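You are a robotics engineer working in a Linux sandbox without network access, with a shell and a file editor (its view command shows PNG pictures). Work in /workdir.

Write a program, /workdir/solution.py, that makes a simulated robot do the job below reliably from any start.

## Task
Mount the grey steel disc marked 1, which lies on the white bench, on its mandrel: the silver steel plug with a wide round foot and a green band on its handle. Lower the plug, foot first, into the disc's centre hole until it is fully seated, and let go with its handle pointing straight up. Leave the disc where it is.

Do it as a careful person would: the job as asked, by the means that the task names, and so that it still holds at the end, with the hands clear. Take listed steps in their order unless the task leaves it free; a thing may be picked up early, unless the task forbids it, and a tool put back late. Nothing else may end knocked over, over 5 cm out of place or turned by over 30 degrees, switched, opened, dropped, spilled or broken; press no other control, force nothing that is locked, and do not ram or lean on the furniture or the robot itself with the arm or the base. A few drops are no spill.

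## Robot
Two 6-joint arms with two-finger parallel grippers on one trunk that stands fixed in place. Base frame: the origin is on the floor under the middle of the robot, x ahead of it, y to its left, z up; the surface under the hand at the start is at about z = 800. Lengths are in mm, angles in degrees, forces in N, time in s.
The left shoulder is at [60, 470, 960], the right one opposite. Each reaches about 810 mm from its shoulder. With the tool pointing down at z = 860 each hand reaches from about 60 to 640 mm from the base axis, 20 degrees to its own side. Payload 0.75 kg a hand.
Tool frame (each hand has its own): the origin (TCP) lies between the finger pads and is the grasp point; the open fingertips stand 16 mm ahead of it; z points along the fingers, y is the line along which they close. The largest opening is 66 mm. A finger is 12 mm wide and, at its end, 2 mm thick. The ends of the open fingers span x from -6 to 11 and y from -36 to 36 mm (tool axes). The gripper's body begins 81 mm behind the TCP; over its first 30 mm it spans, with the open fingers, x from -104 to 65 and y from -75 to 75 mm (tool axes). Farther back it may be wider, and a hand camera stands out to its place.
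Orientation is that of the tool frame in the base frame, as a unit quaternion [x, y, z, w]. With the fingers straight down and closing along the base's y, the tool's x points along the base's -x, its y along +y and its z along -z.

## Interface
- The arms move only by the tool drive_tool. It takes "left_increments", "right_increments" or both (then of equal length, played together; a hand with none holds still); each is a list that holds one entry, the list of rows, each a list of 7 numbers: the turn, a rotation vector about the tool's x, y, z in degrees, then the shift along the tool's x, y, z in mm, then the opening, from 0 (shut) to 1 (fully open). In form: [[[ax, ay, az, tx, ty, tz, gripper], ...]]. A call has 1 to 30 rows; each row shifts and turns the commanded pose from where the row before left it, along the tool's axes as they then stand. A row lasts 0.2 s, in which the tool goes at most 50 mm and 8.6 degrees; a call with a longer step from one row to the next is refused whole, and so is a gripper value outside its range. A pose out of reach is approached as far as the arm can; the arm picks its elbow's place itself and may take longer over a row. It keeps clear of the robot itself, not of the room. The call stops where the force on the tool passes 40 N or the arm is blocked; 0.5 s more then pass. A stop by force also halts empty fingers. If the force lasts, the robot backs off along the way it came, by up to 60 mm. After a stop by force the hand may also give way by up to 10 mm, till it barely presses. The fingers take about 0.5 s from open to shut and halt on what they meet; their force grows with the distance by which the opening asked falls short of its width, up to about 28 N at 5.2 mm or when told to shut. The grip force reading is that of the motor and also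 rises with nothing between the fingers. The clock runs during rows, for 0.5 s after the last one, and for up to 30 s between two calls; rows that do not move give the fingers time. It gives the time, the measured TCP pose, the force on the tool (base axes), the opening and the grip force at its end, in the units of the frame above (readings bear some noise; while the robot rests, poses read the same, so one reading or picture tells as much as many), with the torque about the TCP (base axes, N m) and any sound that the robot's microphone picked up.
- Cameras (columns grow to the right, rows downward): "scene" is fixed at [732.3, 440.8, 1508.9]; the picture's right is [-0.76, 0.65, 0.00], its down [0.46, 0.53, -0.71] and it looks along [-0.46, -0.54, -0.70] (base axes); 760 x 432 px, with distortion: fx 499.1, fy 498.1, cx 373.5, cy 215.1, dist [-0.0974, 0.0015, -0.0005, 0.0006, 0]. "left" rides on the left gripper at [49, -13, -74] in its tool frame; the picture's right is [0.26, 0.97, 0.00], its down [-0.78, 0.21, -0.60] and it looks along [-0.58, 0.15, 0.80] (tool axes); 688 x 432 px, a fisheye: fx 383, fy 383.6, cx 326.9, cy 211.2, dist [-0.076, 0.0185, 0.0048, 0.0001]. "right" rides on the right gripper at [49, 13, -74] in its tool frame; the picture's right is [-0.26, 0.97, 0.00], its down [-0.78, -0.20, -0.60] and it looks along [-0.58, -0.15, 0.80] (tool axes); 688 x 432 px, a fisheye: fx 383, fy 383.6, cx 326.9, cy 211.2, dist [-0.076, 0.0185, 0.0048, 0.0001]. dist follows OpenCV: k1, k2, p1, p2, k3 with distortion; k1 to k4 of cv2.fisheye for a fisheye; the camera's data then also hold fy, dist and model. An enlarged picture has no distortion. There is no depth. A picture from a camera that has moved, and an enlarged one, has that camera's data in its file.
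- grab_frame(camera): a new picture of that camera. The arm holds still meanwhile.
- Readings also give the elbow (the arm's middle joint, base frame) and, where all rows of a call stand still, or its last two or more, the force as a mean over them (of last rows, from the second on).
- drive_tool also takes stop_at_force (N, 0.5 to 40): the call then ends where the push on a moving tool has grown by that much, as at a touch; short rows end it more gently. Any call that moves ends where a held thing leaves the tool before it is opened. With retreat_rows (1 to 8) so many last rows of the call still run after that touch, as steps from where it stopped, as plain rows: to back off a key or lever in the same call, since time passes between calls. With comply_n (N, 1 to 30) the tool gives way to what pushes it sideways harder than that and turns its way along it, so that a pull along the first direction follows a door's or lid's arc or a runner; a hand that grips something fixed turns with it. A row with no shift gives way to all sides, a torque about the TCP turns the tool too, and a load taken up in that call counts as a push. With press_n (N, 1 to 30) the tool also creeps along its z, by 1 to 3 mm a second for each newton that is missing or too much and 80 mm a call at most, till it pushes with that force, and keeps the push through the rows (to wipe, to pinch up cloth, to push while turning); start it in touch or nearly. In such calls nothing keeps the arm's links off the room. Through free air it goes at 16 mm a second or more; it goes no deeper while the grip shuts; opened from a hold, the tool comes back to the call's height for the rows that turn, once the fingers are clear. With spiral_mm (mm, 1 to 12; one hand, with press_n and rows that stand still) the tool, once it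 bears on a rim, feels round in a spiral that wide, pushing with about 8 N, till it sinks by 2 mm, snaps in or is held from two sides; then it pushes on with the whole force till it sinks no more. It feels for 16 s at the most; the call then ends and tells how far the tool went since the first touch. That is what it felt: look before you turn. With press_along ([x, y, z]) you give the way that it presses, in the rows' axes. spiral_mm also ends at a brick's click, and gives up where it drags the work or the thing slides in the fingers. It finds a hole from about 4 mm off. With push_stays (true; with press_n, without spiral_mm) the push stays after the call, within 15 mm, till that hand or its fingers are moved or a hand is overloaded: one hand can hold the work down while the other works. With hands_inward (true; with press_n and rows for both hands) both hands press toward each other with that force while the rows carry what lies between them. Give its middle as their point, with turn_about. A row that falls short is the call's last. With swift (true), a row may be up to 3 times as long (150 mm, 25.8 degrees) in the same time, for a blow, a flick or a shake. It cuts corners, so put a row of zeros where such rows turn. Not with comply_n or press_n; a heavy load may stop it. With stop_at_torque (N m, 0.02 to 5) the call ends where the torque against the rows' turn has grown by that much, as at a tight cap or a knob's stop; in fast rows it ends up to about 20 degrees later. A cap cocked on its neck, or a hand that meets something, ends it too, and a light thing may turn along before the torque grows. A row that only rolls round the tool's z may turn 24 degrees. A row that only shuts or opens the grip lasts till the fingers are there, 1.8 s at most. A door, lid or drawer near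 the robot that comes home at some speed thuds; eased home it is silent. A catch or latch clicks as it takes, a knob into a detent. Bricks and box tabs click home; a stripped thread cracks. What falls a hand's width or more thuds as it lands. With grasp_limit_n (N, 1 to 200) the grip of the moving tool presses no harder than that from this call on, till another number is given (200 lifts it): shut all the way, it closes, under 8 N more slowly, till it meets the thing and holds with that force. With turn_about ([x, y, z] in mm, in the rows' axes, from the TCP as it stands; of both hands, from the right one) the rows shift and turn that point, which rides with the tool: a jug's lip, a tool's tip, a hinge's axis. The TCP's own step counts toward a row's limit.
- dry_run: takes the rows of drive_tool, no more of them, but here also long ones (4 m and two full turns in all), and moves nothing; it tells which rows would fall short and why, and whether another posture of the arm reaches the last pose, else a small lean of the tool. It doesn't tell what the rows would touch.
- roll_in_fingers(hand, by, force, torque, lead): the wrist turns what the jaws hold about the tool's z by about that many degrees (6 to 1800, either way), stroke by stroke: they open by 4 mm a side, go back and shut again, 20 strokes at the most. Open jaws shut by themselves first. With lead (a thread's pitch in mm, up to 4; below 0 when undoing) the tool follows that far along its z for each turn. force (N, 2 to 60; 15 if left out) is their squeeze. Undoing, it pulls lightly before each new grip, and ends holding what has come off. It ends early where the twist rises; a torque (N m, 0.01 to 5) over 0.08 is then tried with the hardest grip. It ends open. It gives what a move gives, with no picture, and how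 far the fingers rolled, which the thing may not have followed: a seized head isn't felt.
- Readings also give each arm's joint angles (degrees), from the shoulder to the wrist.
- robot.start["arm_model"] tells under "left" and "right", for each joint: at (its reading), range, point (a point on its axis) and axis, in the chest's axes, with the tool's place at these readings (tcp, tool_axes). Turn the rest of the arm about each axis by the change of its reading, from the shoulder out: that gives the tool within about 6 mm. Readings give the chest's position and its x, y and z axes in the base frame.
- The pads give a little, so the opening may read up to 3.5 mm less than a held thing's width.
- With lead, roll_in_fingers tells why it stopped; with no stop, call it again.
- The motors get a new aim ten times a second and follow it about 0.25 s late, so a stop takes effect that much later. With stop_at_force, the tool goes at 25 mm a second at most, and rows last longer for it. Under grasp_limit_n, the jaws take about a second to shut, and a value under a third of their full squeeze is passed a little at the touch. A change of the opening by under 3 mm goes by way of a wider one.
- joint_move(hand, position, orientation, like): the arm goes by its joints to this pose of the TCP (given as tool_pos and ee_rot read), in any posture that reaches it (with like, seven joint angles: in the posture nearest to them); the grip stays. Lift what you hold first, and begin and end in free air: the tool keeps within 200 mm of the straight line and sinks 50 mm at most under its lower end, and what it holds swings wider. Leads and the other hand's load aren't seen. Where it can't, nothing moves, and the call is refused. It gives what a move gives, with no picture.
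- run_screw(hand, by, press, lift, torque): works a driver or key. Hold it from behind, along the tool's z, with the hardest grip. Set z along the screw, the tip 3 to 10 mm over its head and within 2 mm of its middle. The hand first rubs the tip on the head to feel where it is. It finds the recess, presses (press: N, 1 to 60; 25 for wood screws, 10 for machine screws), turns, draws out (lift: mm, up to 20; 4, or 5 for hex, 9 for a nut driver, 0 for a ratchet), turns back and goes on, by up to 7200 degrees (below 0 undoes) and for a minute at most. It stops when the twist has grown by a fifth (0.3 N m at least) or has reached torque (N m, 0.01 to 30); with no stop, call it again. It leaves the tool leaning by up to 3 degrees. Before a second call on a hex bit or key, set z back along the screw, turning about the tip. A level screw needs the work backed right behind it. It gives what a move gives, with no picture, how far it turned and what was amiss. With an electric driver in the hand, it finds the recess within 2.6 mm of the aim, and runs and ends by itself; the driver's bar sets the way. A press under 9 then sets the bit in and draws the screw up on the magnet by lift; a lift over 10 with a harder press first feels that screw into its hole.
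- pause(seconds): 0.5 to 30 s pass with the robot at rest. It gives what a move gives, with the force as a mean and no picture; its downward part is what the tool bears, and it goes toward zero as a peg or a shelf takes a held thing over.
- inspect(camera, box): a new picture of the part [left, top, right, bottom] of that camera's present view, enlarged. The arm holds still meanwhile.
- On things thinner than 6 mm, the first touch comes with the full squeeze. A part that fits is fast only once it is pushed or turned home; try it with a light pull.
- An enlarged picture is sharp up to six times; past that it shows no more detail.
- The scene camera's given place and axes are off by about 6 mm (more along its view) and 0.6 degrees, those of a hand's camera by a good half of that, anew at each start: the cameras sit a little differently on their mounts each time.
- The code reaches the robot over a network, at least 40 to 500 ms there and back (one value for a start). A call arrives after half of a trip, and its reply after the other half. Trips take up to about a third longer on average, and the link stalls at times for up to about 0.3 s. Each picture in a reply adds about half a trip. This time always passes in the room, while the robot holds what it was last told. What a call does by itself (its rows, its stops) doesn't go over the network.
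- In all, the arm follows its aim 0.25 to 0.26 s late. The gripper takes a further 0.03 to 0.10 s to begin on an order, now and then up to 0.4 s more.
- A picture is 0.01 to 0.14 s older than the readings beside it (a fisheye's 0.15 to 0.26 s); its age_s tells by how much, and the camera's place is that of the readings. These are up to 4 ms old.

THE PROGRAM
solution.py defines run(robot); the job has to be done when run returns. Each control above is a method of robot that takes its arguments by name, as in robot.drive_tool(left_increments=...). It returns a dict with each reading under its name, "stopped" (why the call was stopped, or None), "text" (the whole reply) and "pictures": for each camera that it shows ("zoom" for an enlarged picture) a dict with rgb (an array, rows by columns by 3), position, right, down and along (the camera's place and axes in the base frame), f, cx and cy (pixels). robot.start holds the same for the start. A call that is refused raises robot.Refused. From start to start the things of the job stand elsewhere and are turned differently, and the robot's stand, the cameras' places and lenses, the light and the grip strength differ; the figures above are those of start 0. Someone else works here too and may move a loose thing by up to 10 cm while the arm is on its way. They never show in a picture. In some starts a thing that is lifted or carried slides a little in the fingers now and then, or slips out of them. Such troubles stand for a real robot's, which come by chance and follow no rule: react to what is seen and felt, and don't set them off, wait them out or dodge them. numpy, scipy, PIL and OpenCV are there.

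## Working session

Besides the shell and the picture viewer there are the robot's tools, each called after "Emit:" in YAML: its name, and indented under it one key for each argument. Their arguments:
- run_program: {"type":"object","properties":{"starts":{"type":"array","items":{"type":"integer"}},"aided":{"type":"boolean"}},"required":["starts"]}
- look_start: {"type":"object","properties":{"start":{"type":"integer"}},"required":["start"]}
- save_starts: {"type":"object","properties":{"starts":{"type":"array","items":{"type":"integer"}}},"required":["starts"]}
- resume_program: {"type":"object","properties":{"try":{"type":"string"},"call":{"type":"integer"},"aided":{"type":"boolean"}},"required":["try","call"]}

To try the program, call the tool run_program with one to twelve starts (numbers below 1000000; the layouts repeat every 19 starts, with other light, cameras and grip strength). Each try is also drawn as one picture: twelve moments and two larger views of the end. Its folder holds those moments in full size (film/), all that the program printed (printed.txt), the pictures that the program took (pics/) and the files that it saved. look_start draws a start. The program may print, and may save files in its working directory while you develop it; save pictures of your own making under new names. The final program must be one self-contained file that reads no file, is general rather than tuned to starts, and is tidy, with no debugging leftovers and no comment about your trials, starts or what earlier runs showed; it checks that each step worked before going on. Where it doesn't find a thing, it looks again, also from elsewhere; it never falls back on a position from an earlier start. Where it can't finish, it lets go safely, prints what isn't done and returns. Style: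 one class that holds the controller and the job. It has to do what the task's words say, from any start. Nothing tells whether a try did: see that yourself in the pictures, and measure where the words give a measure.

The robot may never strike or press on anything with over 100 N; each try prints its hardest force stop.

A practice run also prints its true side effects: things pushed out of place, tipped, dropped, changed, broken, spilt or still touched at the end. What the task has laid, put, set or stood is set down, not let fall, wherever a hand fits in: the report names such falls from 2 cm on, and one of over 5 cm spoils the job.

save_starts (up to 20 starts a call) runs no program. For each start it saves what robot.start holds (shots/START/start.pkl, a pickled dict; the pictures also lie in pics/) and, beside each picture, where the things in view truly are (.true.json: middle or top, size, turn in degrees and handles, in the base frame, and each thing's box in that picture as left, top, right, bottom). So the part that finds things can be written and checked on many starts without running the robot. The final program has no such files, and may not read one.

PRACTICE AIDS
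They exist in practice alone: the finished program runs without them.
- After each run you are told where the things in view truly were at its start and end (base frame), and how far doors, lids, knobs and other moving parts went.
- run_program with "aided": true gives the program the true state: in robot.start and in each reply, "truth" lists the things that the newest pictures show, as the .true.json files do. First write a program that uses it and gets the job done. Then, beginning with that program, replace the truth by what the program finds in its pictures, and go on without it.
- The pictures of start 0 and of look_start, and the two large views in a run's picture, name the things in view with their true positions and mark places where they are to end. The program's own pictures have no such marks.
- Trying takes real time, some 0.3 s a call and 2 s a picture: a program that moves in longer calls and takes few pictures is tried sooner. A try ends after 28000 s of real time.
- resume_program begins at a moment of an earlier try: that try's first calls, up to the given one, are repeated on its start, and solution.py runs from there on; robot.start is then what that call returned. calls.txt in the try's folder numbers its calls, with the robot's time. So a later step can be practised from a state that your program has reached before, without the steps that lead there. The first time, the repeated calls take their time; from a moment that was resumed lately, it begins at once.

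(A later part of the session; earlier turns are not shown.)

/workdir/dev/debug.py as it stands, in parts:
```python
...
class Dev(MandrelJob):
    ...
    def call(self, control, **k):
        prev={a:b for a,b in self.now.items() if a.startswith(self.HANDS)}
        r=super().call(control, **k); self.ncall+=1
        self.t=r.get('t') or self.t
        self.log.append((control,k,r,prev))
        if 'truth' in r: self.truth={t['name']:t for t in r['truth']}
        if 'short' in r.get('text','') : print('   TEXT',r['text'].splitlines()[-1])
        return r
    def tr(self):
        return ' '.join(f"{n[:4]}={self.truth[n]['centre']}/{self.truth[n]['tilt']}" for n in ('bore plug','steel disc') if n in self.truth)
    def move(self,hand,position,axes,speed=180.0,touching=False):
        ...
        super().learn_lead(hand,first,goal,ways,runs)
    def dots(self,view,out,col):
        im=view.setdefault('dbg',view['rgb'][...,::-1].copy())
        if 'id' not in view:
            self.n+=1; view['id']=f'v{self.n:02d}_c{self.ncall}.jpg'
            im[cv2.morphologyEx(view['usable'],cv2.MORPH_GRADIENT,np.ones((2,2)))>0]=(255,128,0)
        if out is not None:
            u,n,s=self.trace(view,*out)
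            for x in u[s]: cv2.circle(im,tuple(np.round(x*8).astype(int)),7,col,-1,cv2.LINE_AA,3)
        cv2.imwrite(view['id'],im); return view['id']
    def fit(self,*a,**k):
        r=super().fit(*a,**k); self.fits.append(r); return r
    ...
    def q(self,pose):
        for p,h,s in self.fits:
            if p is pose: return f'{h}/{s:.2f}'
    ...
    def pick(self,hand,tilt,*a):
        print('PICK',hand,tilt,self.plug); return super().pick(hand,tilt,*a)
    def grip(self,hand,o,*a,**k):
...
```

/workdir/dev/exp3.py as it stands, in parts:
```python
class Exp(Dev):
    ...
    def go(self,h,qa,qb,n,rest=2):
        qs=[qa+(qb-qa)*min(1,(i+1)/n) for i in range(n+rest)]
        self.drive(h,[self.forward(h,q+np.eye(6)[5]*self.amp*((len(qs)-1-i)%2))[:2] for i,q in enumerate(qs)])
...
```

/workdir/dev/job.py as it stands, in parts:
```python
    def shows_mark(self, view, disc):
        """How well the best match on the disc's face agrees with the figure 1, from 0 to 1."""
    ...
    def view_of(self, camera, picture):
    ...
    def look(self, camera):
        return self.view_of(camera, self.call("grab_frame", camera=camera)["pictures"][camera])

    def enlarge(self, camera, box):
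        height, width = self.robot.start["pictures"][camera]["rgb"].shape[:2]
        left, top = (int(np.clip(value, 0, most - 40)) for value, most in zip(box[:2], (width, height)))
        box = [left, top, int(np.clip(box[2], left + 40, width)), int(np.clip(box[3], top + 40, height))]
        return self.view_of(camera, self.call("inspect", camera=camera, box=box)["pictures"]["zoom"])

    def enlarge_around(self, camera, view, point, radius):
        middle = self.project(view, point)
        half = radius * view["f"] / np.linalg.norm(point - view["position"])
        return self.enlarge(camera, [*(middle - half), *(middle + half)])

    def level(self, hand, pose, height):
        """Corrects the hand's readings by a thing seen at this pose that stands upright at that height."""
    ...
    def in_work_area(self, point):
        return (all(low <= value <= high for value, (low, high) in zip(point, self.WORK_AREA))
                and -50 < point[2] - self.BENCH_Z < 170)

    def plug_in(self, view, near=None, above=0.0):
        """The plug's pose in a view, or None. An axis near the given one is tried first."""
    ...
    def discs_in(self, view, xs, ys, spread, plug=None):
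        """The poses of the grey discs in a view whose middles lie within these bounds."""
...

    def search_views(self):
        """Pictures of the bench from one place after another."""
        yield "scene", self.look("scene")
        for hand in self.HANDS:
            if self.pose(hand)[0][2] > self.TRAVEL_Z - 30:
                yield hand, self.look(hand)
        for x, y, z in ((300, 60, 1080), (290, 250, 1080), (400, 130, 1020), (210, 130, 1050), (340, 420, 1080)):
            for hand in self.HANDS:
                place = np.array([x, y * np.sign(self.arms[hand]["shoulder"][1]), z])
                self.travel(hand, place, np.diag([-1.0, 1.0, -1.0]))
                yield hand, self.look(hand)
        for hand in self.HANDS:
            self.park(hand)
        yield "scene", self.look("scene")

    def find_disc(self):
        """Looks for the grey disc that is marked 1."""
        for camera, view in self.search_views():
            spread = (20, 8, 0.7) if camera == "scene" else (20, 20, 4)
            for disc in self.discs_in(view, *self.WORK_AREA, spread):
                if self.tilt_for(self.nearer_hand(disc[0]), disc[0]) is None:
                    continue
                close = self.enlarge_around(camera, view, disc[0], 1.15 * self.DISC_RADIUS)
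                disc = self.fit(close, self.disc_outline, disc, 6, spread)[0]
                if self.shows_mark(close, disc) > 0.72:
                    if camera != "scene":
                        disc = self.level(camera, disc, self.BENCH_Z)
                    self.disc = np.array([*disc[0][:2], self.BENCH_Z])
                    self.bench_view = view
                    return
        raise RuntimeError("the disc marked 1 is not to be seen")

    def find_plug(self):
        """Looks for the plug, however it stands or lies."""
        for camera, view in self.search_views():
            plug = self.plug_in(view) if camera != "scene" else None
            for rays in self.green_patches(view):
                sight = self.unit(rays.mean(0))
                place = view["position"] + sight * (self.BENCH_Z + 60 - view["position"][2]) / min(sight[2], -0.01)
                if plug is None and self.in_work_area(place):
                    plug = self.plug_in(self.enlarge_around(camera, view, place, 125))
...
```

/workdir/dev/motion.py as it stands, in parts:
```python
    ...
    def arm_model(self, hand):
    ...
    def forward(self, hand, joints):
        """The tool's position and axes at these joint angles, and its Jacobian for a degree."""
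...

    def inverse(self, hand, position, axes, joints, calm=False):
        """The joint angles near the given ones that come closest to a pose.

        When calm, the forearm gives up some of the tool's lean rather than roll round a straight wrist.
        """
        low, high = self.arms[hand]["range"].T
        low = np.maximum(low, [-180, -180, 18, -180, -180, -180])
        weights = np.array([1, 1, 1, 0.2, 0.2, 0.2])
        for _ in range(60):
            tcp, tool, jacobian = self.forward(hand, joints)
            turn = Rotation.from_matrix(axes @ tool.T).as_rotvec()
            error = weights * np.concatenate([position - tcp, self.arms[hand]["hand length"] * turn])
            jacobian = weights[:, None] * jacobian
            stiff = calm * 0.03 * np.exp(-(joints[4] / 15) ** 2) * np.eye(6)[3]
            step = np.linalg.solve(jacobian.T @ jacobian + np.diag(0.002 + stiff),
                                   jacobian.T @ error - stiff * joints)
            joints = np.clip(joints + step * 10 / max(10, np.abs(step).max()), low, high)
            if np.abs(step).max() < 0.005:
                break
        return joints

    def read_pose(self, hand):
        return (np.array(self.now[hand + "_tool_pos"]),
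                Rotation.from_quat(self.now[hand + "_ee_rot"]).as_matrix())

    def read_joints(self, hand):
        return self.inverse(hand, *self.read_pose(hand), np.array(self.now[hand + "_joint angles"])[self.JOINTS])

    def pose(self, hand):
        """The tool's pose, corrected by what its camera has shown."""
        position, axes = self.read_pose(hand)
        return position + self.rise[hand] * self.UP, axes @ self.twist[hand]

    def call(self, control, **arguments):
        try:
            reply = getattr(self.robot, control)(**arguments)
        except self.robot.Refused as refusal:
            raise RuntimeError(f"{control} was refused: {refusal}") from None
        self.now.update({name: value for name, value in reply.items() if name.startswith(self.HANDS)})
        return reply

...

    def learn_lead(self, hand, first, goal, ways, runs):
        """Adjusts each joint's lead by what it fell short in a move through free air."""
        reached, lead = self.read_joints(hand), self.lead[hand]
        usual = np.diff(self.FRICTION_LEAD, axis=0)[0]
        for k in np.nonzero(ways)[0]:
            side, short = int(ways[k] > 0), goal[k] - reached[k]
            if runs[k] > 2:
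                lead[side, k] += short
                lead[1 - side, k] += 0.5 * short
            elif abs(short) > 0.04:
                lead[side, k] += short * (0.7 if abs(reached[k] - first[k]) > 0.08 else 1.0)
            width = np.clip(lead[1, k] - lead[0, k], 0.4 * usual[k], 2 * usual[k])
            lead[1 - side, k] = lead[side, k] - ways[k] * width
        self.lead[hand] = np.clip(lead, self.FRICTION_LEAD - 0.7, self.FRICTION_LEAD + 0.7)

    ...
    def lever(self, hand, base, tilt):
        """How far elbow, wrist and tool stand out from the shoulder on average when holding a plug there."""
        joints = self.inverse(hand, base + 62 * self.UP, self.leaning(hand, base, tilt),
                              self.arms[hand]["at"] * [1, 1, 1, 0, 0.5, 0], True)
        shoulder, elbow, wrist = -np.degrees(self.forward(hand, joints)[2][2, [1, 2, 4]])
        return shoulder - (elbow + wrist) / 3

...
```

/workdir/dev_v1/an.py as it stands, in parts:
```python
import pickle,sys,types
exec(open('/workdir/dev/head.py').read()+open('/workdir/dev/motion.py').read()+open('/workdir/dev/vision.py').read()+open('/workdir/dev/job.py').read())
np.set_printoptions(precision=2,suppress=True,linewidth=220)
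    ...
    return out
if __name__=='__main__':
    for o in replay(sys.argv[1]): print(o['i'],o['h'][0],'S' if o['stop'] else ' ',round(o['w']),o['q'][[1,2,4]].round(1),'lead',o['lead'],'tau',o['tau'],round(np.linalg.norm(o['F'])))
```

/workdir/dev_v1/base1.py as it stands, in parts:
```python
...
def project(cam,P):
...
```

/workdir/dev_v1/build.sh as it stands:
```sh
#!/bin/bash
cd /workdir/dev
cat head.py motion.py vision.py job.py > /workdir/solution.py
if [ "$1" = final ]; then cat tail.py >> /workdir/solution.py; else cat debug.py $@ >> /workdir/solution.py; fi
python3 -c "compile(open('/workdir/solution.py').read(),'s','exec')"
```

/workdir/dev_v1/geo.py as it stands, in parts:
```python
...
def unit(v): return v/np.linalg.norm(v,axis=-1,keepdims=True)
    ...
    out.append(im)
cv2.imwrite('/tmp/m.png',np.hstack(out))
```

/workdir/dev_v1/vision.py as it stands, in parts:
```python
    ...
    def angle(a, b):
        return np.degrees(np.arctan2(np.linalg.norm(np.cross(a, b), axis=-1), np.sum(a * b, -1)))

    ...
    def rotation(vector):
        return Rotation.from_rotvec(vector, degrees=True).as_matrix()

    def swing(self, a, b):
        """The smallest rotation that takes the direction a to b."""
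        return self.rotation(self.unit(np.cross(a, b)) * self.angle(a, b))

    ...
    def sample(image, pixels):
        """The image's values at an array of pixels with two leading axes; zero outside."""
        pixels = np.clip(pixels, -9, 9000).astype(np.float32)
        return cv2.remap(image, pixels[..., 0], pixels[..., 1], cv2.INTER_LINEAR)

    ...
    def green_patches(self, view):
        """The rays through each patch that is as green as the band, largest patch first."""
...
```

View /workdir/runs/009_start2/film.png

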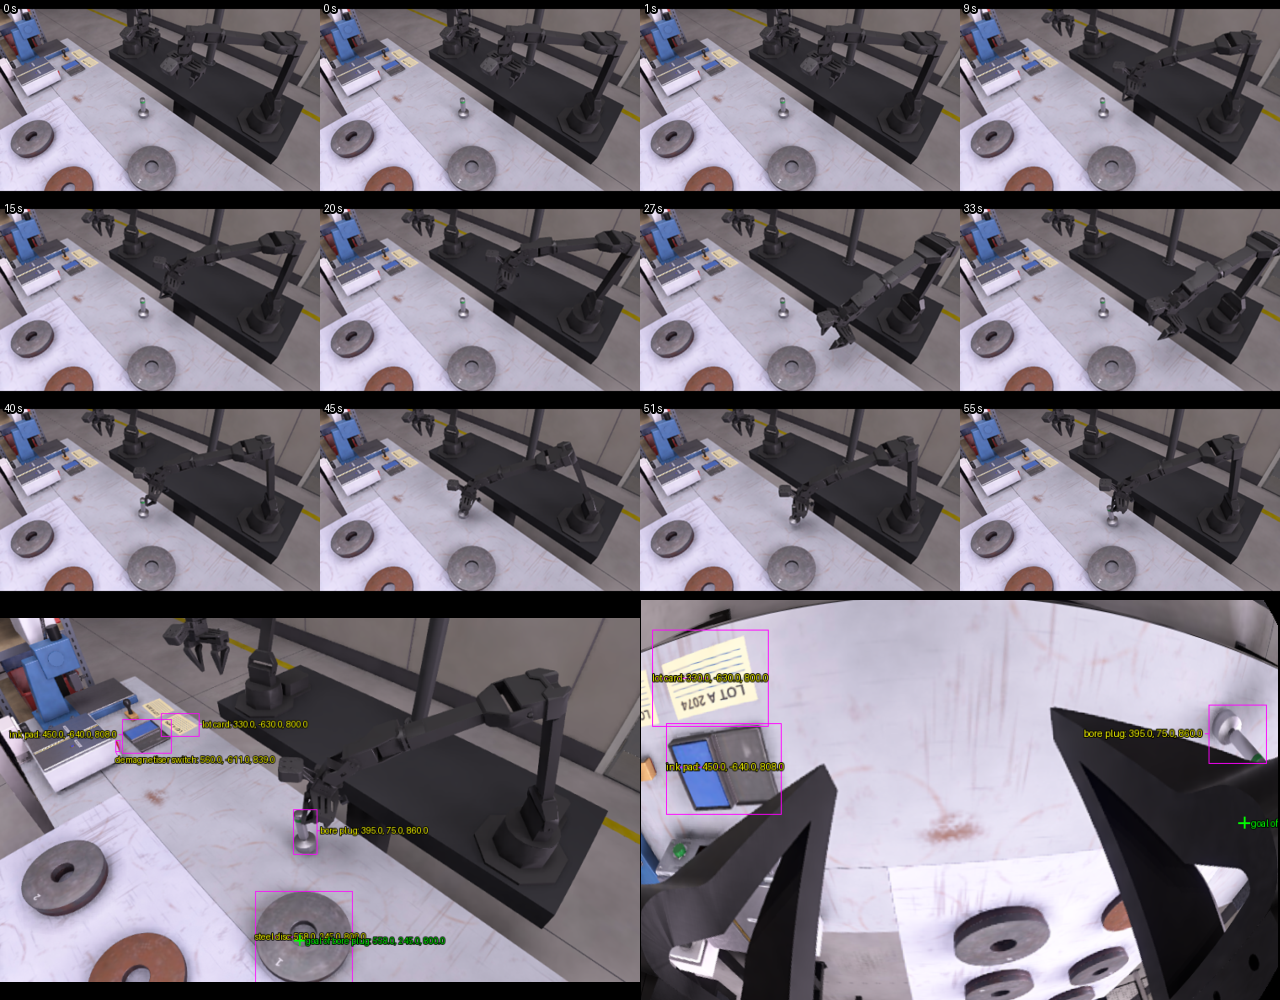

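```bash
cd /workdir; cat > dev/head.py <<'E'
"""Seats the plug with the green band in the centre hole of the disc marked 1.

Both parts are found by fitting their outlines to the edges in camera pictures. A pose of
either part is (base, axis): the middle of its underside and its unit axis, so that the plug
is seated when the two poses agree. Lengths are in mm and angles in degrees.
"""
import cv2
import numpy as np
from scipy.spatial.transform import Rotation


class MandrelJob:
    """The controller of the two arms, their cameras, and the job done with them."""

    UP = np.array([0.0, 0.0, 1.0])
    BENCH_Z = 800.0
    TRAVEL_Z = 980.0
    WORK_AREA = ((200.0, 850.0), (-620.0, 680.0))

    DISC_RADIUS, DISC_HEIGHT, HOLE_RADIUS, CHAMFER = 96.5, 18.0, 27.2, 1.0
    # The plug's cylinders: from height, to height, radius.
    FOOT = (1.7, 21.7, 27.0)
    HANDLE = (35.7, 113.0, 12.0)
    BAND = (95.0, 105.0, 12.27)
    BAND_MIDDLE = 100.0
    # Where the fingers take the handle to lift the plug, to slide it and to stand it up.
    LIFTING_GRIP, SLIDING_GRIP, RAISING_GRIP = 62.0, 50.0, 88.0

    HANDS = ("left", "right")
    JOINTS = [0, 1, 3, 4, 5, 6]
    ROW_TIME = 0.2
    # How far a joint's command leads it when it turns down (first row) and up (second row):
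    # for friction, and for the weights of arm and plug for each metre of the tool's lever.
    FRICTION_LEAD = np.array([[-0.12, 0.0, -0.45, -0.1, -0.1, -0.25], [0.12, 0.0, 0.45, 0.1, 0.1, 0.25]])
    ARM_LEAD = np.array([[0.0, 4.5, 1.2, 1.0, 1.0, 0.0], [0.0, 0.4, 1.2, 1.0, 1.0, 0.0]])
    PLUG_LEAD = np.array([[0.0, 3.0, 0.6, 2.8, 2.8, 0.0], [0.0, 1.7, 0.6, 2.8, 2.8, 0.0]])
    EASY_STRETCH, MOST_STRETCH = 0.89, 0.975
    # The shoulder lifts the plug only this far out, and farther for each degree that the tool leans.
    LIFTING_RADIUS, RADIUS_PER_DEGREE = 520.0, 1.8
    LEAST_TILT, MOST_LIFTING_TILT = 20, 35
    # The soft wrist gives way outward under a push, so the foot is aimed this much inward.
    INWARD_BIAS = 1.2

    def __init__(self, robot):
        self.robot = robot
        self.now = dict(robot.start)
        self.arms = {hand: self.arm_model(hand) for hand in self.HANDS}
        self.command = {hand: None for hand in self.HANDS}
        self.opening = {hand: 1.0 for hand in self.HANDS}
        self.learnt_lead = {hand: np.zeros((2, 6)) for hand in self.HANDS}
        self.lifting_radius = self.LIFTING_RADIUS
        # What the cameras have shown of the error in each hand's readings.
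        self.twist = {hand: np.eye(3) for hand in self.HANDS}
        self.rise = {hand: 0.0 for hand in self.HANDS}
        # The disc's base and the picture that it was found in; the plug's pose while it is free.
        self.disc, self.bench_view, self.plug = None, None, None
        # The hand that holds the plug, the plug's pose in its tool frame, the share of weight that it bears.
        self.holder, self.hold, self.borne = None, None, 0.0
E
python3 - <<'E'
s=open('/workdir/dev/motion.py').read()
a=s.index('    def inverse('); 
new='''    def inverse(self, hand, position, axes, joints, calm=False):
        """The joint angles near the given ones that come closest to a pose.

        When calm, the tool rather turns about the vertical than the forearm rolls round a straight wrist.
        """
        low, high = self.arms[hand]["range"].T
        low = np.maximum(low, [-180, -180, 18, -180, -180, -180])
        weights = np.array([1, 1, 1, 0.4, 0.4, 0.1])
        for _ in range(60):
            tcp, tool, jacobian = self.forward(hand, joints)
            turn = Rotation.from_matrix(axes @ tool.T).as_rotvec()
            error = weights * np.concatenate([position - tcp, self.arms[hand]["hand length"] * turn])
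            jacobian = weights[:, None] * jacobian
            stiff = calm * 0.3 * np.exp(-(joints[4] / 18) ** 2) * np.eye(6)[3]
            step = np.linalg.solve(jacobian.T @ jacobian + np.diag(0.002 + stiff),
                                   jacobian.T @ error - stiff * joints)
            joints = np.clip(joints + step * 10 / max(10, np.abs(step).max()), low, high)
            if np.abs(step).max() < 0.005:
                break
        return joints

    def read_pose(self, hand):
        return (np.array(self.now[hand + "_tool_pos"]),
                Rotation.from_quat(self.now[hand + "_ee_rot"]).as_matrix())

    def read_joints(self, hand):
        angles = np.array(self.now[hand + "_joint angles"])[self.JOINTS]
        return self.inverse(hand, *self.read_pose(hand), angles)

    def pose(self, hand):
        """The tool's pose, corrected by what its camera has shown."""
        position, axes = self.read_pose(hand)
        return position + self.rise[hand] * self.UP, axes @ self.twist[hand]

    def call(self, control, **arguments):
        try:
            reply = getattr(self.robot, control)(**arguments)
        except self.robot.Refused as refusal:
            raise RuntimeError(f"{control} was refused: {refusal}") from None
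        self.now.update({name: value for name, value in reply.items() if name.startswith(self.HANDS)})
        return reply

    def lead(self, hand, joints, ways):
        """How far each joint's command must lead it to turn it down (-1), hold it (0) or turn it up (1)."""
        levers = np.degrees(self.forward(hand, joints)[2][2]) / 1000
        weight = self.ARM_LEAD + self.borne * (hand == self.holder) * self.PLUG_LEAD
        down, up = self.FRICTION_LEAD + weight * levers + self.learnt_lead[hand]
        return (up + down) / 2 + ways * (up - down) / 2

    def commanded(self, hand):
        """The commanded pose. Where it is not known, it is set to the one that holds the arm still."""
        if self.command[hand] is None:
            joints = self.read_joints(hand)
            position, axes, _ = self.forward(hand, joints + self.lead(hand, joints, 0))
            try:
                stopped = self.call("joint_move", hand=hand, position=position.tolist(),
                                    orientation=Rotation.from_matrix(axes).as_quat().tolist(),
                                    like=list(self.now[hand + "_joint angles"]))["stopped"]
            except RuntimeError:
                stopped = True
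            self.command[hand] = self.read_pose(hand) if stopped else (position, axes)
        return self.command[hand]

    def drive(self, hand, poses, **options):
        """Commands the poses, one a row."""
        rows, after = [], []
        position, axes = self.commanded(hand)
        for goal, goal_axes in poses:
            turn = Rotation.from_matrix(axes.T @ goal_axes).as_rotvec(degrees=True)
            parts = int(max(np.linalg.norm(goal - position) / 48, np.linalg.norm(turn) / 8.4)) + 1
            shift = (goal - position) / parts
            for _ in range(parts):
                rows.append([*map(float, turn / parts), *map(float, shift @ axes), self.opening[hand]])
                position, axes = position + shift, axes @ self.rotation(turn / parts)
                after.append((position, axes))
        for first in range(0, len(rows), 30):
            self.command[hand] = None
            reply = self.call("drive_tool", **{hand + "_increments": [rows[first:first + 30]]}, **options)
            if reply["stopped"]:
                raise RuntimeError(reply["stopped"])
            self.command[hand] = after[first:first + 30][-1]

    def move(self, hand, position, axes, speed=180.0, touching=False):
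        """Moves the tool in a straight line and returns how far from the goal it came to rest."""
        command = self.commanded(hand)
        start, start_axes = self.pose(hand)
        turn = Rotation.from_matrix(start_axes.T @ axes).as_rotvec(degrees=True)
        seconds = max(np.linalg.norm(position - start) / speed, np.linalg.norm(turn) / 30)
        count = int(seconds / self.ROW_TIME) + 1
        shares = np.linspace(0, 1, count + 1)[1:]
        if count > 2:
            shares = np.array([0.3 / count, *shares[:-1], 1 - 0.3 / count, 1])
        joints = turned_at = self.read_joints(hand)
        lead = self.inverse(hand, *command, joints) - joints
        ways, runs, poses = np.zeros(6), np.zeros(6), []
        for share in [*shares, 1, 1]:
            joints = self.inverse(hand, start + share * (position - start) - self.rise[hand] * self.UP,
                                  start_axes @ self.rotation(share * turn) @ self.twist[hand].T, joints, True)
            change = np.where(np.abs(joints - turned_at) > 0.07, joints - turned_at, 0)
            runs = np.where(change * ways < 0, 0, runs) + np.abs(change)
            ways, turned_at = np.where(change != 0, np.sign(change), ways), turned_at + change
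            lead = lead + np.clip(self.lead(hand, joints, ways) - lead, -1.5, 1.5)
            poses.append(self.forward(hand, joints + lead)[:2])
        self.drive(hand, poses)
        if not touching:
            self.learn_lead(hand, joints, ways, runs)
        return self.pose(hand)[0] - position

    def learn_lead(self, hand, goal, ways, runs):
        """Adjusts the leads of the three big joints by what they fell short in a move through free air."""
        short = (goal - self.read_joints(hand)) * np.where(runs > 1, 0.6, 0.4) * [1, 1, 1, 0, 0, 0]
        learnt = self.learnt_lead[hand] + short * np.array([ways < 0, ways > 0])
        self.learnt_lead[hand] = np.clip(learnt, -0.6, 0.6)

    def settle(self, hand, position, axes, speed=180.0, within=2.0):
        """Moves to a pose and corrects until the readings agree with it."""
        for _ in range(3):
            if np.linalg.norm(self.move(hand, position, axes, speed)) < within:
                break

    def grip(self, hand, opening, force=200):
        command = self.commanded(hand)
        self.opening[hand] = opening
        self.drive(hand, [command] * (5 if force == 200 else 9), grasp_limit_n=force)

    def radius(self, hand, point):
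        """The level distance from the shoulder to a point."""
        return np.linalg.norm((point - self.arms[hand]["shoulder"])[..., :2], axis=-1)

    def bearing(self, hand, point):
        """The level direction from the shoulder to a point."""
        return self.unit((point - self.arms[hand]["shoulder"]) * [1, 1, 0])

    def nearer_hand(self, point):
        return min(self.HANDS, key=lambda hand: self.radius(hand, point))

    def leaning(self, hand, point, tilt):
        """Tool axes with the fingers down and leant outward by the tilt, the camera behind them."""
        out = self.bearing(hand, point)
        side = np.cross(self.UP, out)
        return self.rotation(-tilt * side) @ np.column_stack([-out, side, -self.UP])

    def stretch(self, hand, position, axes):
        """The share of the arm's length that a pose takes."""
        arm = self.arms[hand]
        return np.linalg.norm(position - arm["hand length"] * axes[:, 2] - arm["shoulder"]) / arm["length"]

    def reaching_tilt(self, hand, base):
        """The least tilt of the tool with which the hand reaches a plug there with ease, or None."""
        tilts = np.arange(self.LEAST_TILT, 61, 5)
        held = base + self.LIFTING_GRIP * self.UP
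        stretches = np.array([self.stretch(hand, held, self.leaning(hand, base, tilt)) for tilt in tilts])
        if stretches.min() > self.MOST_STRETCH:
            return None
        return int(tilts[np.argmax(stretches <= max(self.EASY_STRETCH, stretches.min()))])

    def lifting_tilt(self, hand, base):
        """The tilt of the tool that suits lifting a plug there."""
        tilt = (self.radius(hand, base) + 15 - self.lifting_radius) / self.RADIUS_PER_DEGREE
        return float(np.clip(tilt, self.LEAST_TILT, self.MOST_LIFTING_TILT))

    def can_lift(self, hand, base, tilt=MOST_LIFTING_TILT):
        return self.radius(hand, base) <= self.lifting_radius + self.RADIUS_PER_DEGREE * tilt

    def withdraw(self, hand):
        """Raises the empty hand to the height for travelling."""
        position, axes = self.pose(hand)
        if position[2] < self.TRAVEL_Z - 25:
            if self.stretch(hand, position + 120 * self.UP, axes) > 0.93:
                position = position - 50 * self.bearing(hand, position)
            self.move(hand, np.array([*position[:2], self.TRAVEL_Z]), axes, 100)

    def park(self, hand):
        """Brings the empty hand to its own side, clear of the work."""
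        shoulder = self.arms[hand]["shoulder"]
        place = shoulder + [240, -80 * np.sign(shoulder[1]), 110]
        if np.linalg.norm(self.pose(hand)[0] - place) > 40:
            self.withdraw(hand)
            self.move(hand, place, self.leaning(hand, place, 0), 220)

    def travel(self, hand, position, axes):
        """Brings the empty, open hand to a pose above the work, the other hand out of its way."""
        self.park(self.HANDS[hand == "left"])
        self.withdraw(hand)
        self.opening[hand] = 1.0
        self.move(hand, position, axes, 220)
'''
open('/workdir/dev/motion.py','w').write(s[:a]+new)

s=open('/workdir/dev/job.py').read()
a=s.index('    def search_views(')
new='''    def search_views(self):
        """Pictures of the bench from one place after another."""
        yield "scene", self.look("scene")
        for hand in self.HANDS:
            if self.pose(hand)[0][2] > self.TRAVEL_Z - 30:
                yield hand, self.look(hand)
        if self.holder:
            self.set_down()
        for hand in self.HANDS:
            self.park(hand)
        yield "scene", self.look("scene")
        for x, y, z in ((300, 60, 1080), (290, 250, 1080), (400, 130, 1020), (210, 130, 1050), (340, 420, 1080)):
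            for hand in self.HANDS:
                place = np.array([x, y * np.sign(self.arms[hand]["shoulder"][1]), z])
                self.travel(hand, place, np.diag([-1.0, 1.0, -1.0]))
                yield hand, self.look(hand)

    def find_disc(self):
        """Looks for the grey disc that is marked 1."""
        for camera, view in self.search_views():
            spread = (20, 8, 0.7) if camera == "scene" else (20, 20, 4)
            for disc in self.discs_in(view, *self.WORK_AREA, spread):
                if self.reaching_tilt(self.nearer_hand(disc[0]), disc[0]) is None:
                    continue
                close = self.enlarge_around(camera, view, disc[0], 1.15 * self.DISC_RADIUS)
                disc = self.fit(close, self.disc_outline, disc, 6, spread)[0]
                if self.shows_mark(close, disc) > 0.72:
                    if camera != "scene":
                        disc = self.level(camera, disc, self.BENCH_Z)
                    self.disc, self.bench_view = np.array([*disc[0][:2], self.BENCH_Z]), view
                    return
        raise RuntimeError("the disc marked 1 is not to be seen")

    def find_plug(self):
        """Looks for the plug, however it stands or lies."""
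        for camera, view in self.search_views():
            plug = self.plug_in(view) if camera != "scene" else None
            for rays in self.green_patches(view):
                sight = self.unit(rays.mean(0))
                place = view["position"] + sight * (self.BENCH_Z + 60 - view["position"][2]) / min(sight[2], -0.01)
                if plug is None and self.in_work_area(place):
                    plug = self.plug_in(self.enlarge_around(camera, view, place, 125))
            if plug is not None:
                self.plug = plug
                return
        raise RuntimeError("the plug is not to be seen")

    def look_close(self, hand):
        """An enlarged picture of what lies at and ahead of the fingers."""
        return self.enlarge(hand, [90, 0, 570, 330])

    def stands(self, plug):
        return self.angle(plug[1], self.UP) < 12

    def from_hole(self, point):
        return np.linalg.norm((point - self.disc)[..., :2], axis=-1)

    def is_off_disc(self, base):
        return self.from_hole(base) > self.DISC_RADIUS + self.FOOT[2] + 5

    def see_free(self, hand):
        """The free plug's pose by the hand's camera. A plug standing on the bench levels the hand's readings."""
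        before, self.plug = self.plug, None
        self.plug = self.plug_in(self.look_close(hand), before[1]) or self.plug_in(self.look(hand))
        if self.plug is None:
            raise RuntimeError("the plug is not where it was")
        if self.stands(self.plug) and self.is_off_disc(self.plug[0]):
            self.plug = self.level(hand, self.plug, self.BENCH_Z)
        if np.linalg.norm((self.plug[0] - before[0])[:2]) > 45 or self.angle(self.plug[1], before[1]) > 20:
            raise RuntimeError("the plug has moved")
        return self.plug

    def held_plug(self):
        """The pose of the plug in the fingers, from how it was last seen to sit in them."""
        position, axes = self.pose(self.holder)
        return position + axes @ self.hold[0], axes @ self.hold[1]

    def take_hold(self, hand, plug):
        position, axes = self.pose(hand)
        self.holder, self.hold, self.plug = hand, ((plug[0] - position) @ axes, plug[1] @ axes), None

    def holds_plug(self, hand):
        return self.opening[hand] == 0 and 17 < self.now[hand + "_width"] < 30

    def see_held(self, above=0.0):
        """Measures how the plug sits in the fingers and returns the picture."""
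        hand = self.holder
        if not self.holds_plug(hand):
            raise RuntimeError("the plug has left the fingers")
        view = self.look_close(hand)
        plug = self.plug_in(view, self.held_plug()[1], above)
        if plug is None or np.linalg.norm(np.cross(self.pose(hand)[0] - plug[0], plug[1])) > 25:
            raise RuntimeError("the plug is not to be seen in the fingers")
        self.take_hold(hand, plug)
        return view

    def see_disc(self, hand, view, plug):
        """The disc's pose in a hand's picture, which also levels the hand's readings."""
        bounds = [(value - 130, value + 130) for value in self.disc[:2]]
        discs = self.discs_in(view, *bounds, (20, 8, 2), plug)
        if not discs:
            return None
        self.disc = self.level(hand, discs[0], self.BENCH_Z)[0]
        return discs[0]

    def see_over_hole(self):
        """The held plug's pose, measured against the disc in one picture."""
        hand = self.holder
        view = self.see_held(above=self.DISC_HEIGHT + 1)
        if not (self.see_disc(hand, view, self.held_plug()) or self.see_disc(hand, self.look(hand), self.held_plug())):
            self.disc = None
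            raise RuntimeError("the disc is not under the plug")
        return self.held_plug()

    # ---------------------------------------------------------------- handling the plug

    def close_on(self, hand, plug, force=200):
        self.grip(hand, 0.0, force)
        self.plug = None
        if not self.holds_plug(hand):
            raise RuntimeError("the fingers missed the handle")
        self.take_hold(hand, plug)
        self.borne = 0.0

    def pick(self, hand, tilt, height):
        """Grips the standing plug by its handle at this height."""
        base = self.plug[0]
        place = base - (75 + 1.6 * tilt) * self.bearing(hand, base)
        self.travel(hand, np.array([*place[:2], self.TRAVEL_Z]), self.leaning(hand, base, tilt))
        for back in (85, 0, 0, 0):
            base, axis = self.see_free(hand)
            axes = self.swing(self.UP, axis) @ self.leaning(hand, base, tilt)
            place = base + height * axis - back * axes[:, 2]
            position, tool = self.pose(hand)
            if not back and np.linalg.norm(place - position) < 3 and abs(self.angle(tool[:, 1], axis) - 90) < 2:
                break
            self.move(hand, place, axes, 120 if back else 70)
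        self.close_on(hand, self.plug)

    def raising_grip(self, hand, plug):
        """The tool's pose for standing the plug up, and the way that the grip point then goes."""
        base, axis = plug
        hinge = self.unit(np.cross(axis, self.UP))
        edge = base - self.FOOT[2] * np.cross(hinge, axis)
        turns = np.linspace(0, self.angle(axis, self.UP), 6)
        way = np.array([edge + self.rotation(turn * hinge) @ (base + self.RAISING_GRIP * axis - edge) for turn in turns])
        side = hinge if hinge @ np.cross(self.UP, self.bearing(hand, way[0])) > 0 else -hinge
        upright = np.column_stack([np.cross(side, -self.UP), side, -self.UP])
        choices = [self.rotation(lean * side) @ upright for lean in (0, -10, 10, -20, 20, -28, 28)]
        stretches = np.array([max(self.stretch(hand, point, axes) for point in way) for axes in choices])
        if stretches.min() > 0.99:
            raise RuntimeError("the plug lies out of reach")
        axes = choices[np.argmax(stretches <= max(self.EASY_STRETCH, stretches.min() + 0.01))]
        return way - 5 * axes[:, 2], axes

    def stand_up(self):
        """Takes the fallen plug near its top and swings it up about the edge of its foot, in a light grip."""
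        hand = self.nearer_hand(self.plug[0] + self.RAISING_GRIP / 2 * self.plug[1])
        way, axes = self.raising_grip(hand, self.plug)
        place = way[0] + 70 * axes[:, 0] - 40 * self.bearing(hand, way[0])
        self.travel(hand, np.array([*place[:2], self.TRAVEL_Z - 20]), axes)
        for back in (60, 30, 0, 0):
            way, axes = self.raising_grip(hand, self.see_free(hand))
            self.move(hand, way[0] - back * axes[:, 2], axes, 70, touching=not back)
        self.close_on(hand, self.plug, force=9)
        start = self.pose(hand)[0]
        for point in way[1:]:
            self.move(hand, start + point - way[0], axes, 50, touching=True)
        self.grip(hand, 0.0)
        self.take_hold(hand, (self.pose(hand)[0] - self.RAISING_GRIP * self.UP, self.UP))
        self.see_held()

    def bring(self, base, speed, touching=False, within=None):
        """Moves the held plug, upright, to have its base there; returns how far off it came to rest."""
        hand = self.holder
        (position, axes), plug = self.pose(hand), self.held_plug()
        turn = self.swing(plug[1], self.UP)
        if np.linalg.norm((base - plug[0])[:2]) > 20:
            turn = self.swing(self.bearing(hand, plug[0]), self.bearing(hand, base)) @ turn
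        goal = base + turn @ (position - plug[0]), turn @ axes
        if within:
            self.settle(hand, *goal, speed, within)
        else:
            self.move(hand, *goal, speed, touching)
        return self.held_plug()[0] - base

    def held_tilt(self):
        """How far the tool leans outward when the plug in it is upright."""
        base, axis = self.held_plug()
        fingers = self.swing(axis, self.UP) @ self.pose(self.holder)[1][:, 2]
        return np.degrees(np.arctan2(fingers @ self.bearing(self.holder, base), -fingers[2]))

    def passes_disc(self, start, ends):
        """How near the straight ways from the start to these ends come to the disc's middle."""
        shares = np.linspace(0, 1, 25).reshape(-1, *[1] * ends.ndim)
        return self.from_hole(start + shares * (ends - start)).min(0)

    def carry(self, place):
        """Carries the plug to above a place, no higher than it takes to clear the disc."""
        hand, start = self.holder, self.held_plug()[0]
        crosses = self.passes_disc(start, place) < self.DISC_RADIUS + self.FOOT[2] + 30
        height = self.BENCH_Z + 13 + crosses * self.DISC_HEIGHT
        self.borne = 1.0
        if start[2] < height - 5 and self.bring(np.array([*start[:2], height]), 40, within=4)[2] < -6:
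            self.lifting_radius = self.radius(hand, start) - self.RADIUS_PER_DEGREE * self.held_tilt() - 15
            raise RuntimeError("the arm does not lift the plug this far out")
        for _ in range(5):
            self.see_held()
            way = np.array([*place[:2], height]) - self.held_plug()[0]
            if np.linalg.norm(way[:2]) < 12:
                break
            self.bring(self.held_plug()[0] + way * [1, 1, 0] / np.ceil(np.linalg.norm(way) / 150) + way[2] * self.UP, 60)

    def slide(self, place):
        """Slides the standing plug over the bench, where it is too far out to be lifted."""
        self.borne = 0.3
        for _ in range(6):
            way = (place - self.held_plug()[0]) * [1, 1, 0]
            if np.linalg.norm(way) < 15:
                break
            goal = self.held_plug()[0] + way / np.ceil(np.linalg.norm(way) / 100)
            self.bring(np.array([*goal[:2], self.BENCH_Z]), 50, touching=True)
            self.see_held()

    def let_go(self):
        hand, self.plug = self.holder, self.held_plug()
        self.grip(hand, 1.0)
        self.holder = None
        self.withdraw(hand)

    def set_down(self):
        """Lowers the plug until what is under it bears it, and lets go."""
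        base = self.held_plug()[0]
        for height in self.BENCH_Z - np.array([12, 22, 32]):
            if self.bring(np.array([*base[:2], height]), 25, touching=True)[2] > 7:
                return self.let_go()
        self.bring(base, 50)
        raise RuntimeError("nothing bears the plug here")

    def free_place(self, hand, start, sliding):
        """A free place on the bench where this hand can stand the plug for the hand that seats it."""
        cell, view = 5.0, self.bench_view
        gx, gy = np.meshgrid(*(np.arange(low, high, cell) for low, high in self.WORK_AREA))
        bench = np.dstack([gx, gy, np.full_like(gx, self.BENCH_Z)])
        pixels = self.project(view, bench)
        grey = self.sample(view["image"], pixels).mean(2) * self.sample(view["usable"], pixels)
        white = np.percentile(grey[np.abs(self.from_hole(bench) - self.DISC_RADIUS - 40) < 15], 70)
        free = cv2.morphologyEx(np.uint8(grey > 0.7 * white), cv2.MORPH_CLOSE, np.ones((3, 3)))
        way = np.linalg.norm((bench - start)[..., :2], axis=2)
        room = cell * cv2.distanceTransform(free | (way < 40), cv2.DIST_L2, 5)
        room = np.minimum(room, (self.passes_disc(start, bench) if sliding else self.from_hole(bench)) - self.DISC_RADIUS)
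        cost = (np.maximum(self.radius(self.nearer_hand(self.disc), bench), self.lifting_radius + 25)
                + 0.5 * np.maximum(self.radius(hand, bench), 600) + 0.05 * way + 3 * np.maximum(68 - room, 0))
        return bench[np.unravel_index(cost.argmin(), cost.shape)]

    # ---------------------------------------------------------------- the job

    def take(self):
        """Grips the standing plug: with the hand that seats it if that can lift it, else with the nearer."""
        hand, base = self.nearer_hand(self.disc), self.plug[0]
        if self.can_lift(hand, base) or not self.is_off_disc(base):
            return self.pick(hand, max(self.lifting_tilt(hand, place) for place in (base, self.disc)), self.LIFTING_GRIP)
        hand = self.nearer_hand(base)
        sliding = not self.can_lift(hand, base)
        tilts = [self.reaching_tilt(hand, place) for place in (base, self.free_place(hand, base, sliding))]
        if None in tilts:
            self.plug = None
            raise RuntimeError("the plug is out of reach")
        if sliding:
            return self.pick(hand, max(tilts), self.SLIDING_GRIP)
        return self.pick(hand, max(self.lifting_tilt(hand, base), *tilts), self.LIFTING_GRIP)

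    def hand_over(self):
        """Stands the held plug where the hand that seats it can lift it."""
        hand, base = self.holder, self.held_plug()[0]
        sliding = self.borne < 1 and self.is_off_disc(base) and not self.can_lift(hand, base, min(self.held_tilt(), 35))
        place = self.free_place(hand, base, sliding)
        if sliding:
            self.slide(place)
        else:
            self.carry(place)
        self.set_down()

    def seat(self):
        """Lowers the held plug into the hole, checking it by sight, and lets go once it is at the bottom."""
        if self.from_hole(self.held_plug()[0]) > 12:
            self.carry(self.disc)
        self.borne = 1.0
        for _ in range(24):
            base, axis = self.see_over_hole()
            aim = self.disc - self.INWARD_BIAS * self.bearing(self.holder, self.disc)
            height, off = base[2] - self.disc[2], np.linalg.norm((base - aim)[:2])
            if height < 1.5 and off < 4:
                return self.let_go()
            if height < self.DISC_HEIGHT - 3 and off < 4:
                self.bring(aim + (height - 12) * self.UP, 15, touching=True)
            elif 1 < height - self.DISC_HEIGHT < 9 and off < 1.5 and self.angle(axis, self.UP) < 1.2:
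                self.bring(aim + (self.DISC_HEIGHT - 9) * self.UP, 15, touching=True)
            else:
                self.bring(aim + (self.DISC_HEIGHT + (5 if off < 15 else 12)) * self.UP, 30, within=1.2)
        raise RuntimeError("the plug does not go into the hole")

    def is_seated(self):
        """Looks, with the hand clear, whether the plug stands upright at the bottom of the hole."""
        hand = self.nearer_hand(self.disc)
        place = self.disc - 130 * self.bearing(hand, self.disc)
        self.travel(hand, np.array([*place[:2], self.TRAVEL_Z - 20]), self.leaning(hand, self.disc, 15))
        view = self.look_close(hand)
        self.plug = plug = self.plug_in(view, above=self.DISC_HEIGHT + 1)
        disc = plug and self.see_disc(hand, view, plug)
        if disc is None:
            self.plug = None
            raise RuntimeError("the plug and the disc are not to be seen together")
        height, lean = (plug[0] - disc[0]) @ disc[1], self.angle(plug[1], disc[1])
        off = np.linalg.norm(np.cross(plug[0] - disc[0], disc[1]))
        print(f"The foot is {height:.1f} mm above the bottom, {off:.1f} mm off centre and leans by {lean:.1f} degrees.")
        return height < 2.5 and off < 4 and lean < 3

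    def clear_empty_hands(self):
        """Takes a hand that has shut on nothing away from the work and opens it."""
        if self.holder and not self.holds_plug(self.holder):
            self.holder = None
        for hand in self.HANDS:
            if hand != self.holder and self.opening[hand] < 1:
                if self.now[hand + "_width"] < 5:
                    self.withdraw(hand)
                self.grip(hand, 1.0)
                self.withdraw(hand)

    def step(self):
        """Does the next thing that the state of the work calls for; True once the job is done."""
        self.clear_empty_hands()
        if self.disc is None:
            self.find_disc()
        if self.holder is None:
            if self.plug is None:
                self.find_plug()
            if self.from_hole(self.plug[0]) < 30 and self.stands(self.plug) and self.is_seated():
                return True
            if self.stands(self.plug):
                self.take()
            else:
                self.stand_up()
                if self.is_off_disc(self.held_plug()[0]):
                    self.set_down()
                    return False
        hand, base, tilt = self.holder, self.held_plug()[0], self.held_tilt()
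        suits = (hand == self.nearer_hand(self.disc) and 10 < tilt < self.MOST_LIFTING_TILT + 6
                 and (self.borne == 1 or not self.is_off_disc(base) or self.can_lift(hand, base, tilt + 3)))
        if suits:
            self.seat()
        else:
            self.hand_over()
        return False

    def run(self):
        for _ in range(14):
            try:
                if self.step():
                    for hand in self.HANDS:
                        self.park(hand)
                    print("Done: the plug is seated in the disc marked 1.")
                    return
            except RuntimeError as trouble:
                print(f"Trouble: {trouble}.")
        print("Not done: the plug is not seated in the disc.")
'''
open('/workdir/dev/job.py','w').write(s[:a]+new)
s=open('/workdir/dev/debug.py').read()
a=s.index('    def learn_lead'); b=s.index('    def dots')
s=s[:a]+'''    def learn_lead(self,hand,goal,ways,runs):
        q1=self.read_joints(hand); qc=self.inverse(hand,*self.command[hand],q1)
        self.moves.append(dict(hand=hand,goal=goal,ways=ways,runs=runs,q=q1,qc=qc,held=self.borne*(hand==self.holder),lever=np.degrees(self.forward(hand,q1)[2][2])/1000))
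        super().learn_lead(hand,goal,ways,runs)
    def free_place(self,*a):
        p=super().free_place(*a); print('   PLACE',a,p,[round(self.radius(h,p)) for h in self.HANDS]); return p
    def seat(self): print('SEAT'); super().seat()
    def hand_over(self): print('HANDOVER'); super().hand_over()
    def stand_up(self): print('STANDUP',self.plug); super().stand_up()
'''+s[b:]
s=s.replace("print('PICK',hand,tilt,self.plug)","print('PICK',hand,tilt,a,self.plug)")
s=s.replace("if 'short' in r.get('text','')","if r.get('stopped'): print('   STOP',control,r['stopped'][:90],[r.get(h+'_ft_force') for h in self.HANDS],self.tr())\n        if 'short' in r.get('text','')")
open('/workdir/dev/debug.py','w').write(s)
E
dev/build.sh
cat > dev/places.py <<'E'
import sys; sys.argv=['x']
src=open('/workdir/dev/an.py').read().split("if __name__")[0]; exec(src)
import json,glob
ims=[]
for i in range(19):
    st=pickle.load(open(f'/workdir/shots/{i}/start.pkl','rb')); M=MandrelJob(types.SimpleNamespace(start=st))
    t=json.load(open(sorted(glob.glob(f'/workdir/shots/{i}/pics/*scene*.true.json'))[0])); t=t['things'] if isinstance(t,dict) else t
    d={x['name']:x for x in t}; p=np.array([*d['bore plug']['centre'][:2],800]); M.disc=np.array([*d['steel disc']['centre'][:2],800])
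    M.bench_view=v=M.view_of('scene',st['pictures']['scene']); im=v['rgb'][...,::-1].copy()
    h=M.nearer_hand(p); sl=not M.can_lift(h,p); q=M.free_place(h,p,sl)
    print(i,'direct' if M.can_lift('left',p) else '      ',h,'slide' if sl else 'lift ',p[:2],'->',q[:2],[round(M.radius(x,q)) for x in M.HANDS],'pass',round(M.passes_disc(p,q)-96.5),'tilts',M.reaching_tilt(h,p),M.reaching_tilt(h,q),round(M.lifting_tilt(h,p)),round(M.lifting_tilt('left',q)),round(M.lifting_tilt('left',M.disc)))
    a=np.linspace(0,6.28,40); c=q+27*np.c_[np.cos(a),np.sin(a),0*a]
    cv2.polylines(im,[np.int32(M.project(v,c))],True,(0,0,255),1); cv2.line(im,tuple(np.int32(M.project(v,p))),tuple(np.int32(M.project(v,q))),(0,0,255))
    cv2.putText(im,str(i),(110,110),0,1,(0,0,255),2); ims.append(im[80:432,100:560])
ims.append(0*ims[0]); cv2.imwrite('/tmp/m.png',np.vstack([np.hstack(ims[k:k+4]) for k in range(0,20,4)]))
E
python3 dev/places.py
```

```text
0        right slide [528. -78.] -> [380.  30.] [544, 594] pass 83 tilts 25 20 35 22 20
1 direct left lift  [407.  35.] -> [405.  65.] [532, 637] pass 136 tilts 20 20 29 20 20
2 direct left lift  [387.   9.] -> [405.  50.] [544, 624] pass 151 tilts 20 20 33 21 23
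3        right lift  [452. -60.] -> [415.  50.] [550, 630] pass 98 tilts 20 30 35 25 20
4        right lift  [ 445. -142.] -> [360.  15.] [545, 570] pass 239 tilts 20 20 20 22 20
5        right slide [595. -98.] -> [395. -70.] [636, 522] pass 76 tilts 40 20 35 35 25
6        left slide [581.   5.] -> [365.  20.] [544, 577] pass 82 tilts 55 20 35 21 20
7        right slide [ 577. -106.] -> [335. -15.] [558, 532] pass 67 tilts 30 20 35 29 20
8        right lift  [411.  -5.] -> [335.  10.] [536, 553] pass 71 tilts 20 20 35 20 20
9        right lift  [501. -97.] -> [395.  40.] [545, 610] pass 68 tilts 20 25 35 22 35
10        right lift  [ 479. -217.] -> [350.  10.] [544, 561] pass 79 tilts 20 20 20 22 35
11        right slide [ 560. -102.] -> [380.  30.] [544, 594] pass 93 tilts 30 20 35 22 20
12        right lift  [360. -47.] -> [405.  10.] [575, 591] pass 74 tilts 20 20 20 35 20
13        right lift  [420. -52.] -> [345.  10.] [541, 558] pass 74 tilts 20 20 26 20 20
14        right lift  [ 517. -186.] -> [380.  30.] [544, 594] pass 96 tilts 20 20 20 22 20
15        left slide [581.  50.] -> [475. 120.] [543, 721] pass 73 tilts 45 20 35 21 20
16        right slide [ 530. -115.] -> [380.  30.] [544, 594] pass 71 tilts 20 20 35 22 35
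17        right slide [486. -51.] -> [335. -25.] [566, 523] pass 68 tilts 20 20 35 34 20
18        right slide [543. -42.] -> [360.  15.] [545, 570] pass 84 tilts 35 20 35 22 20
```

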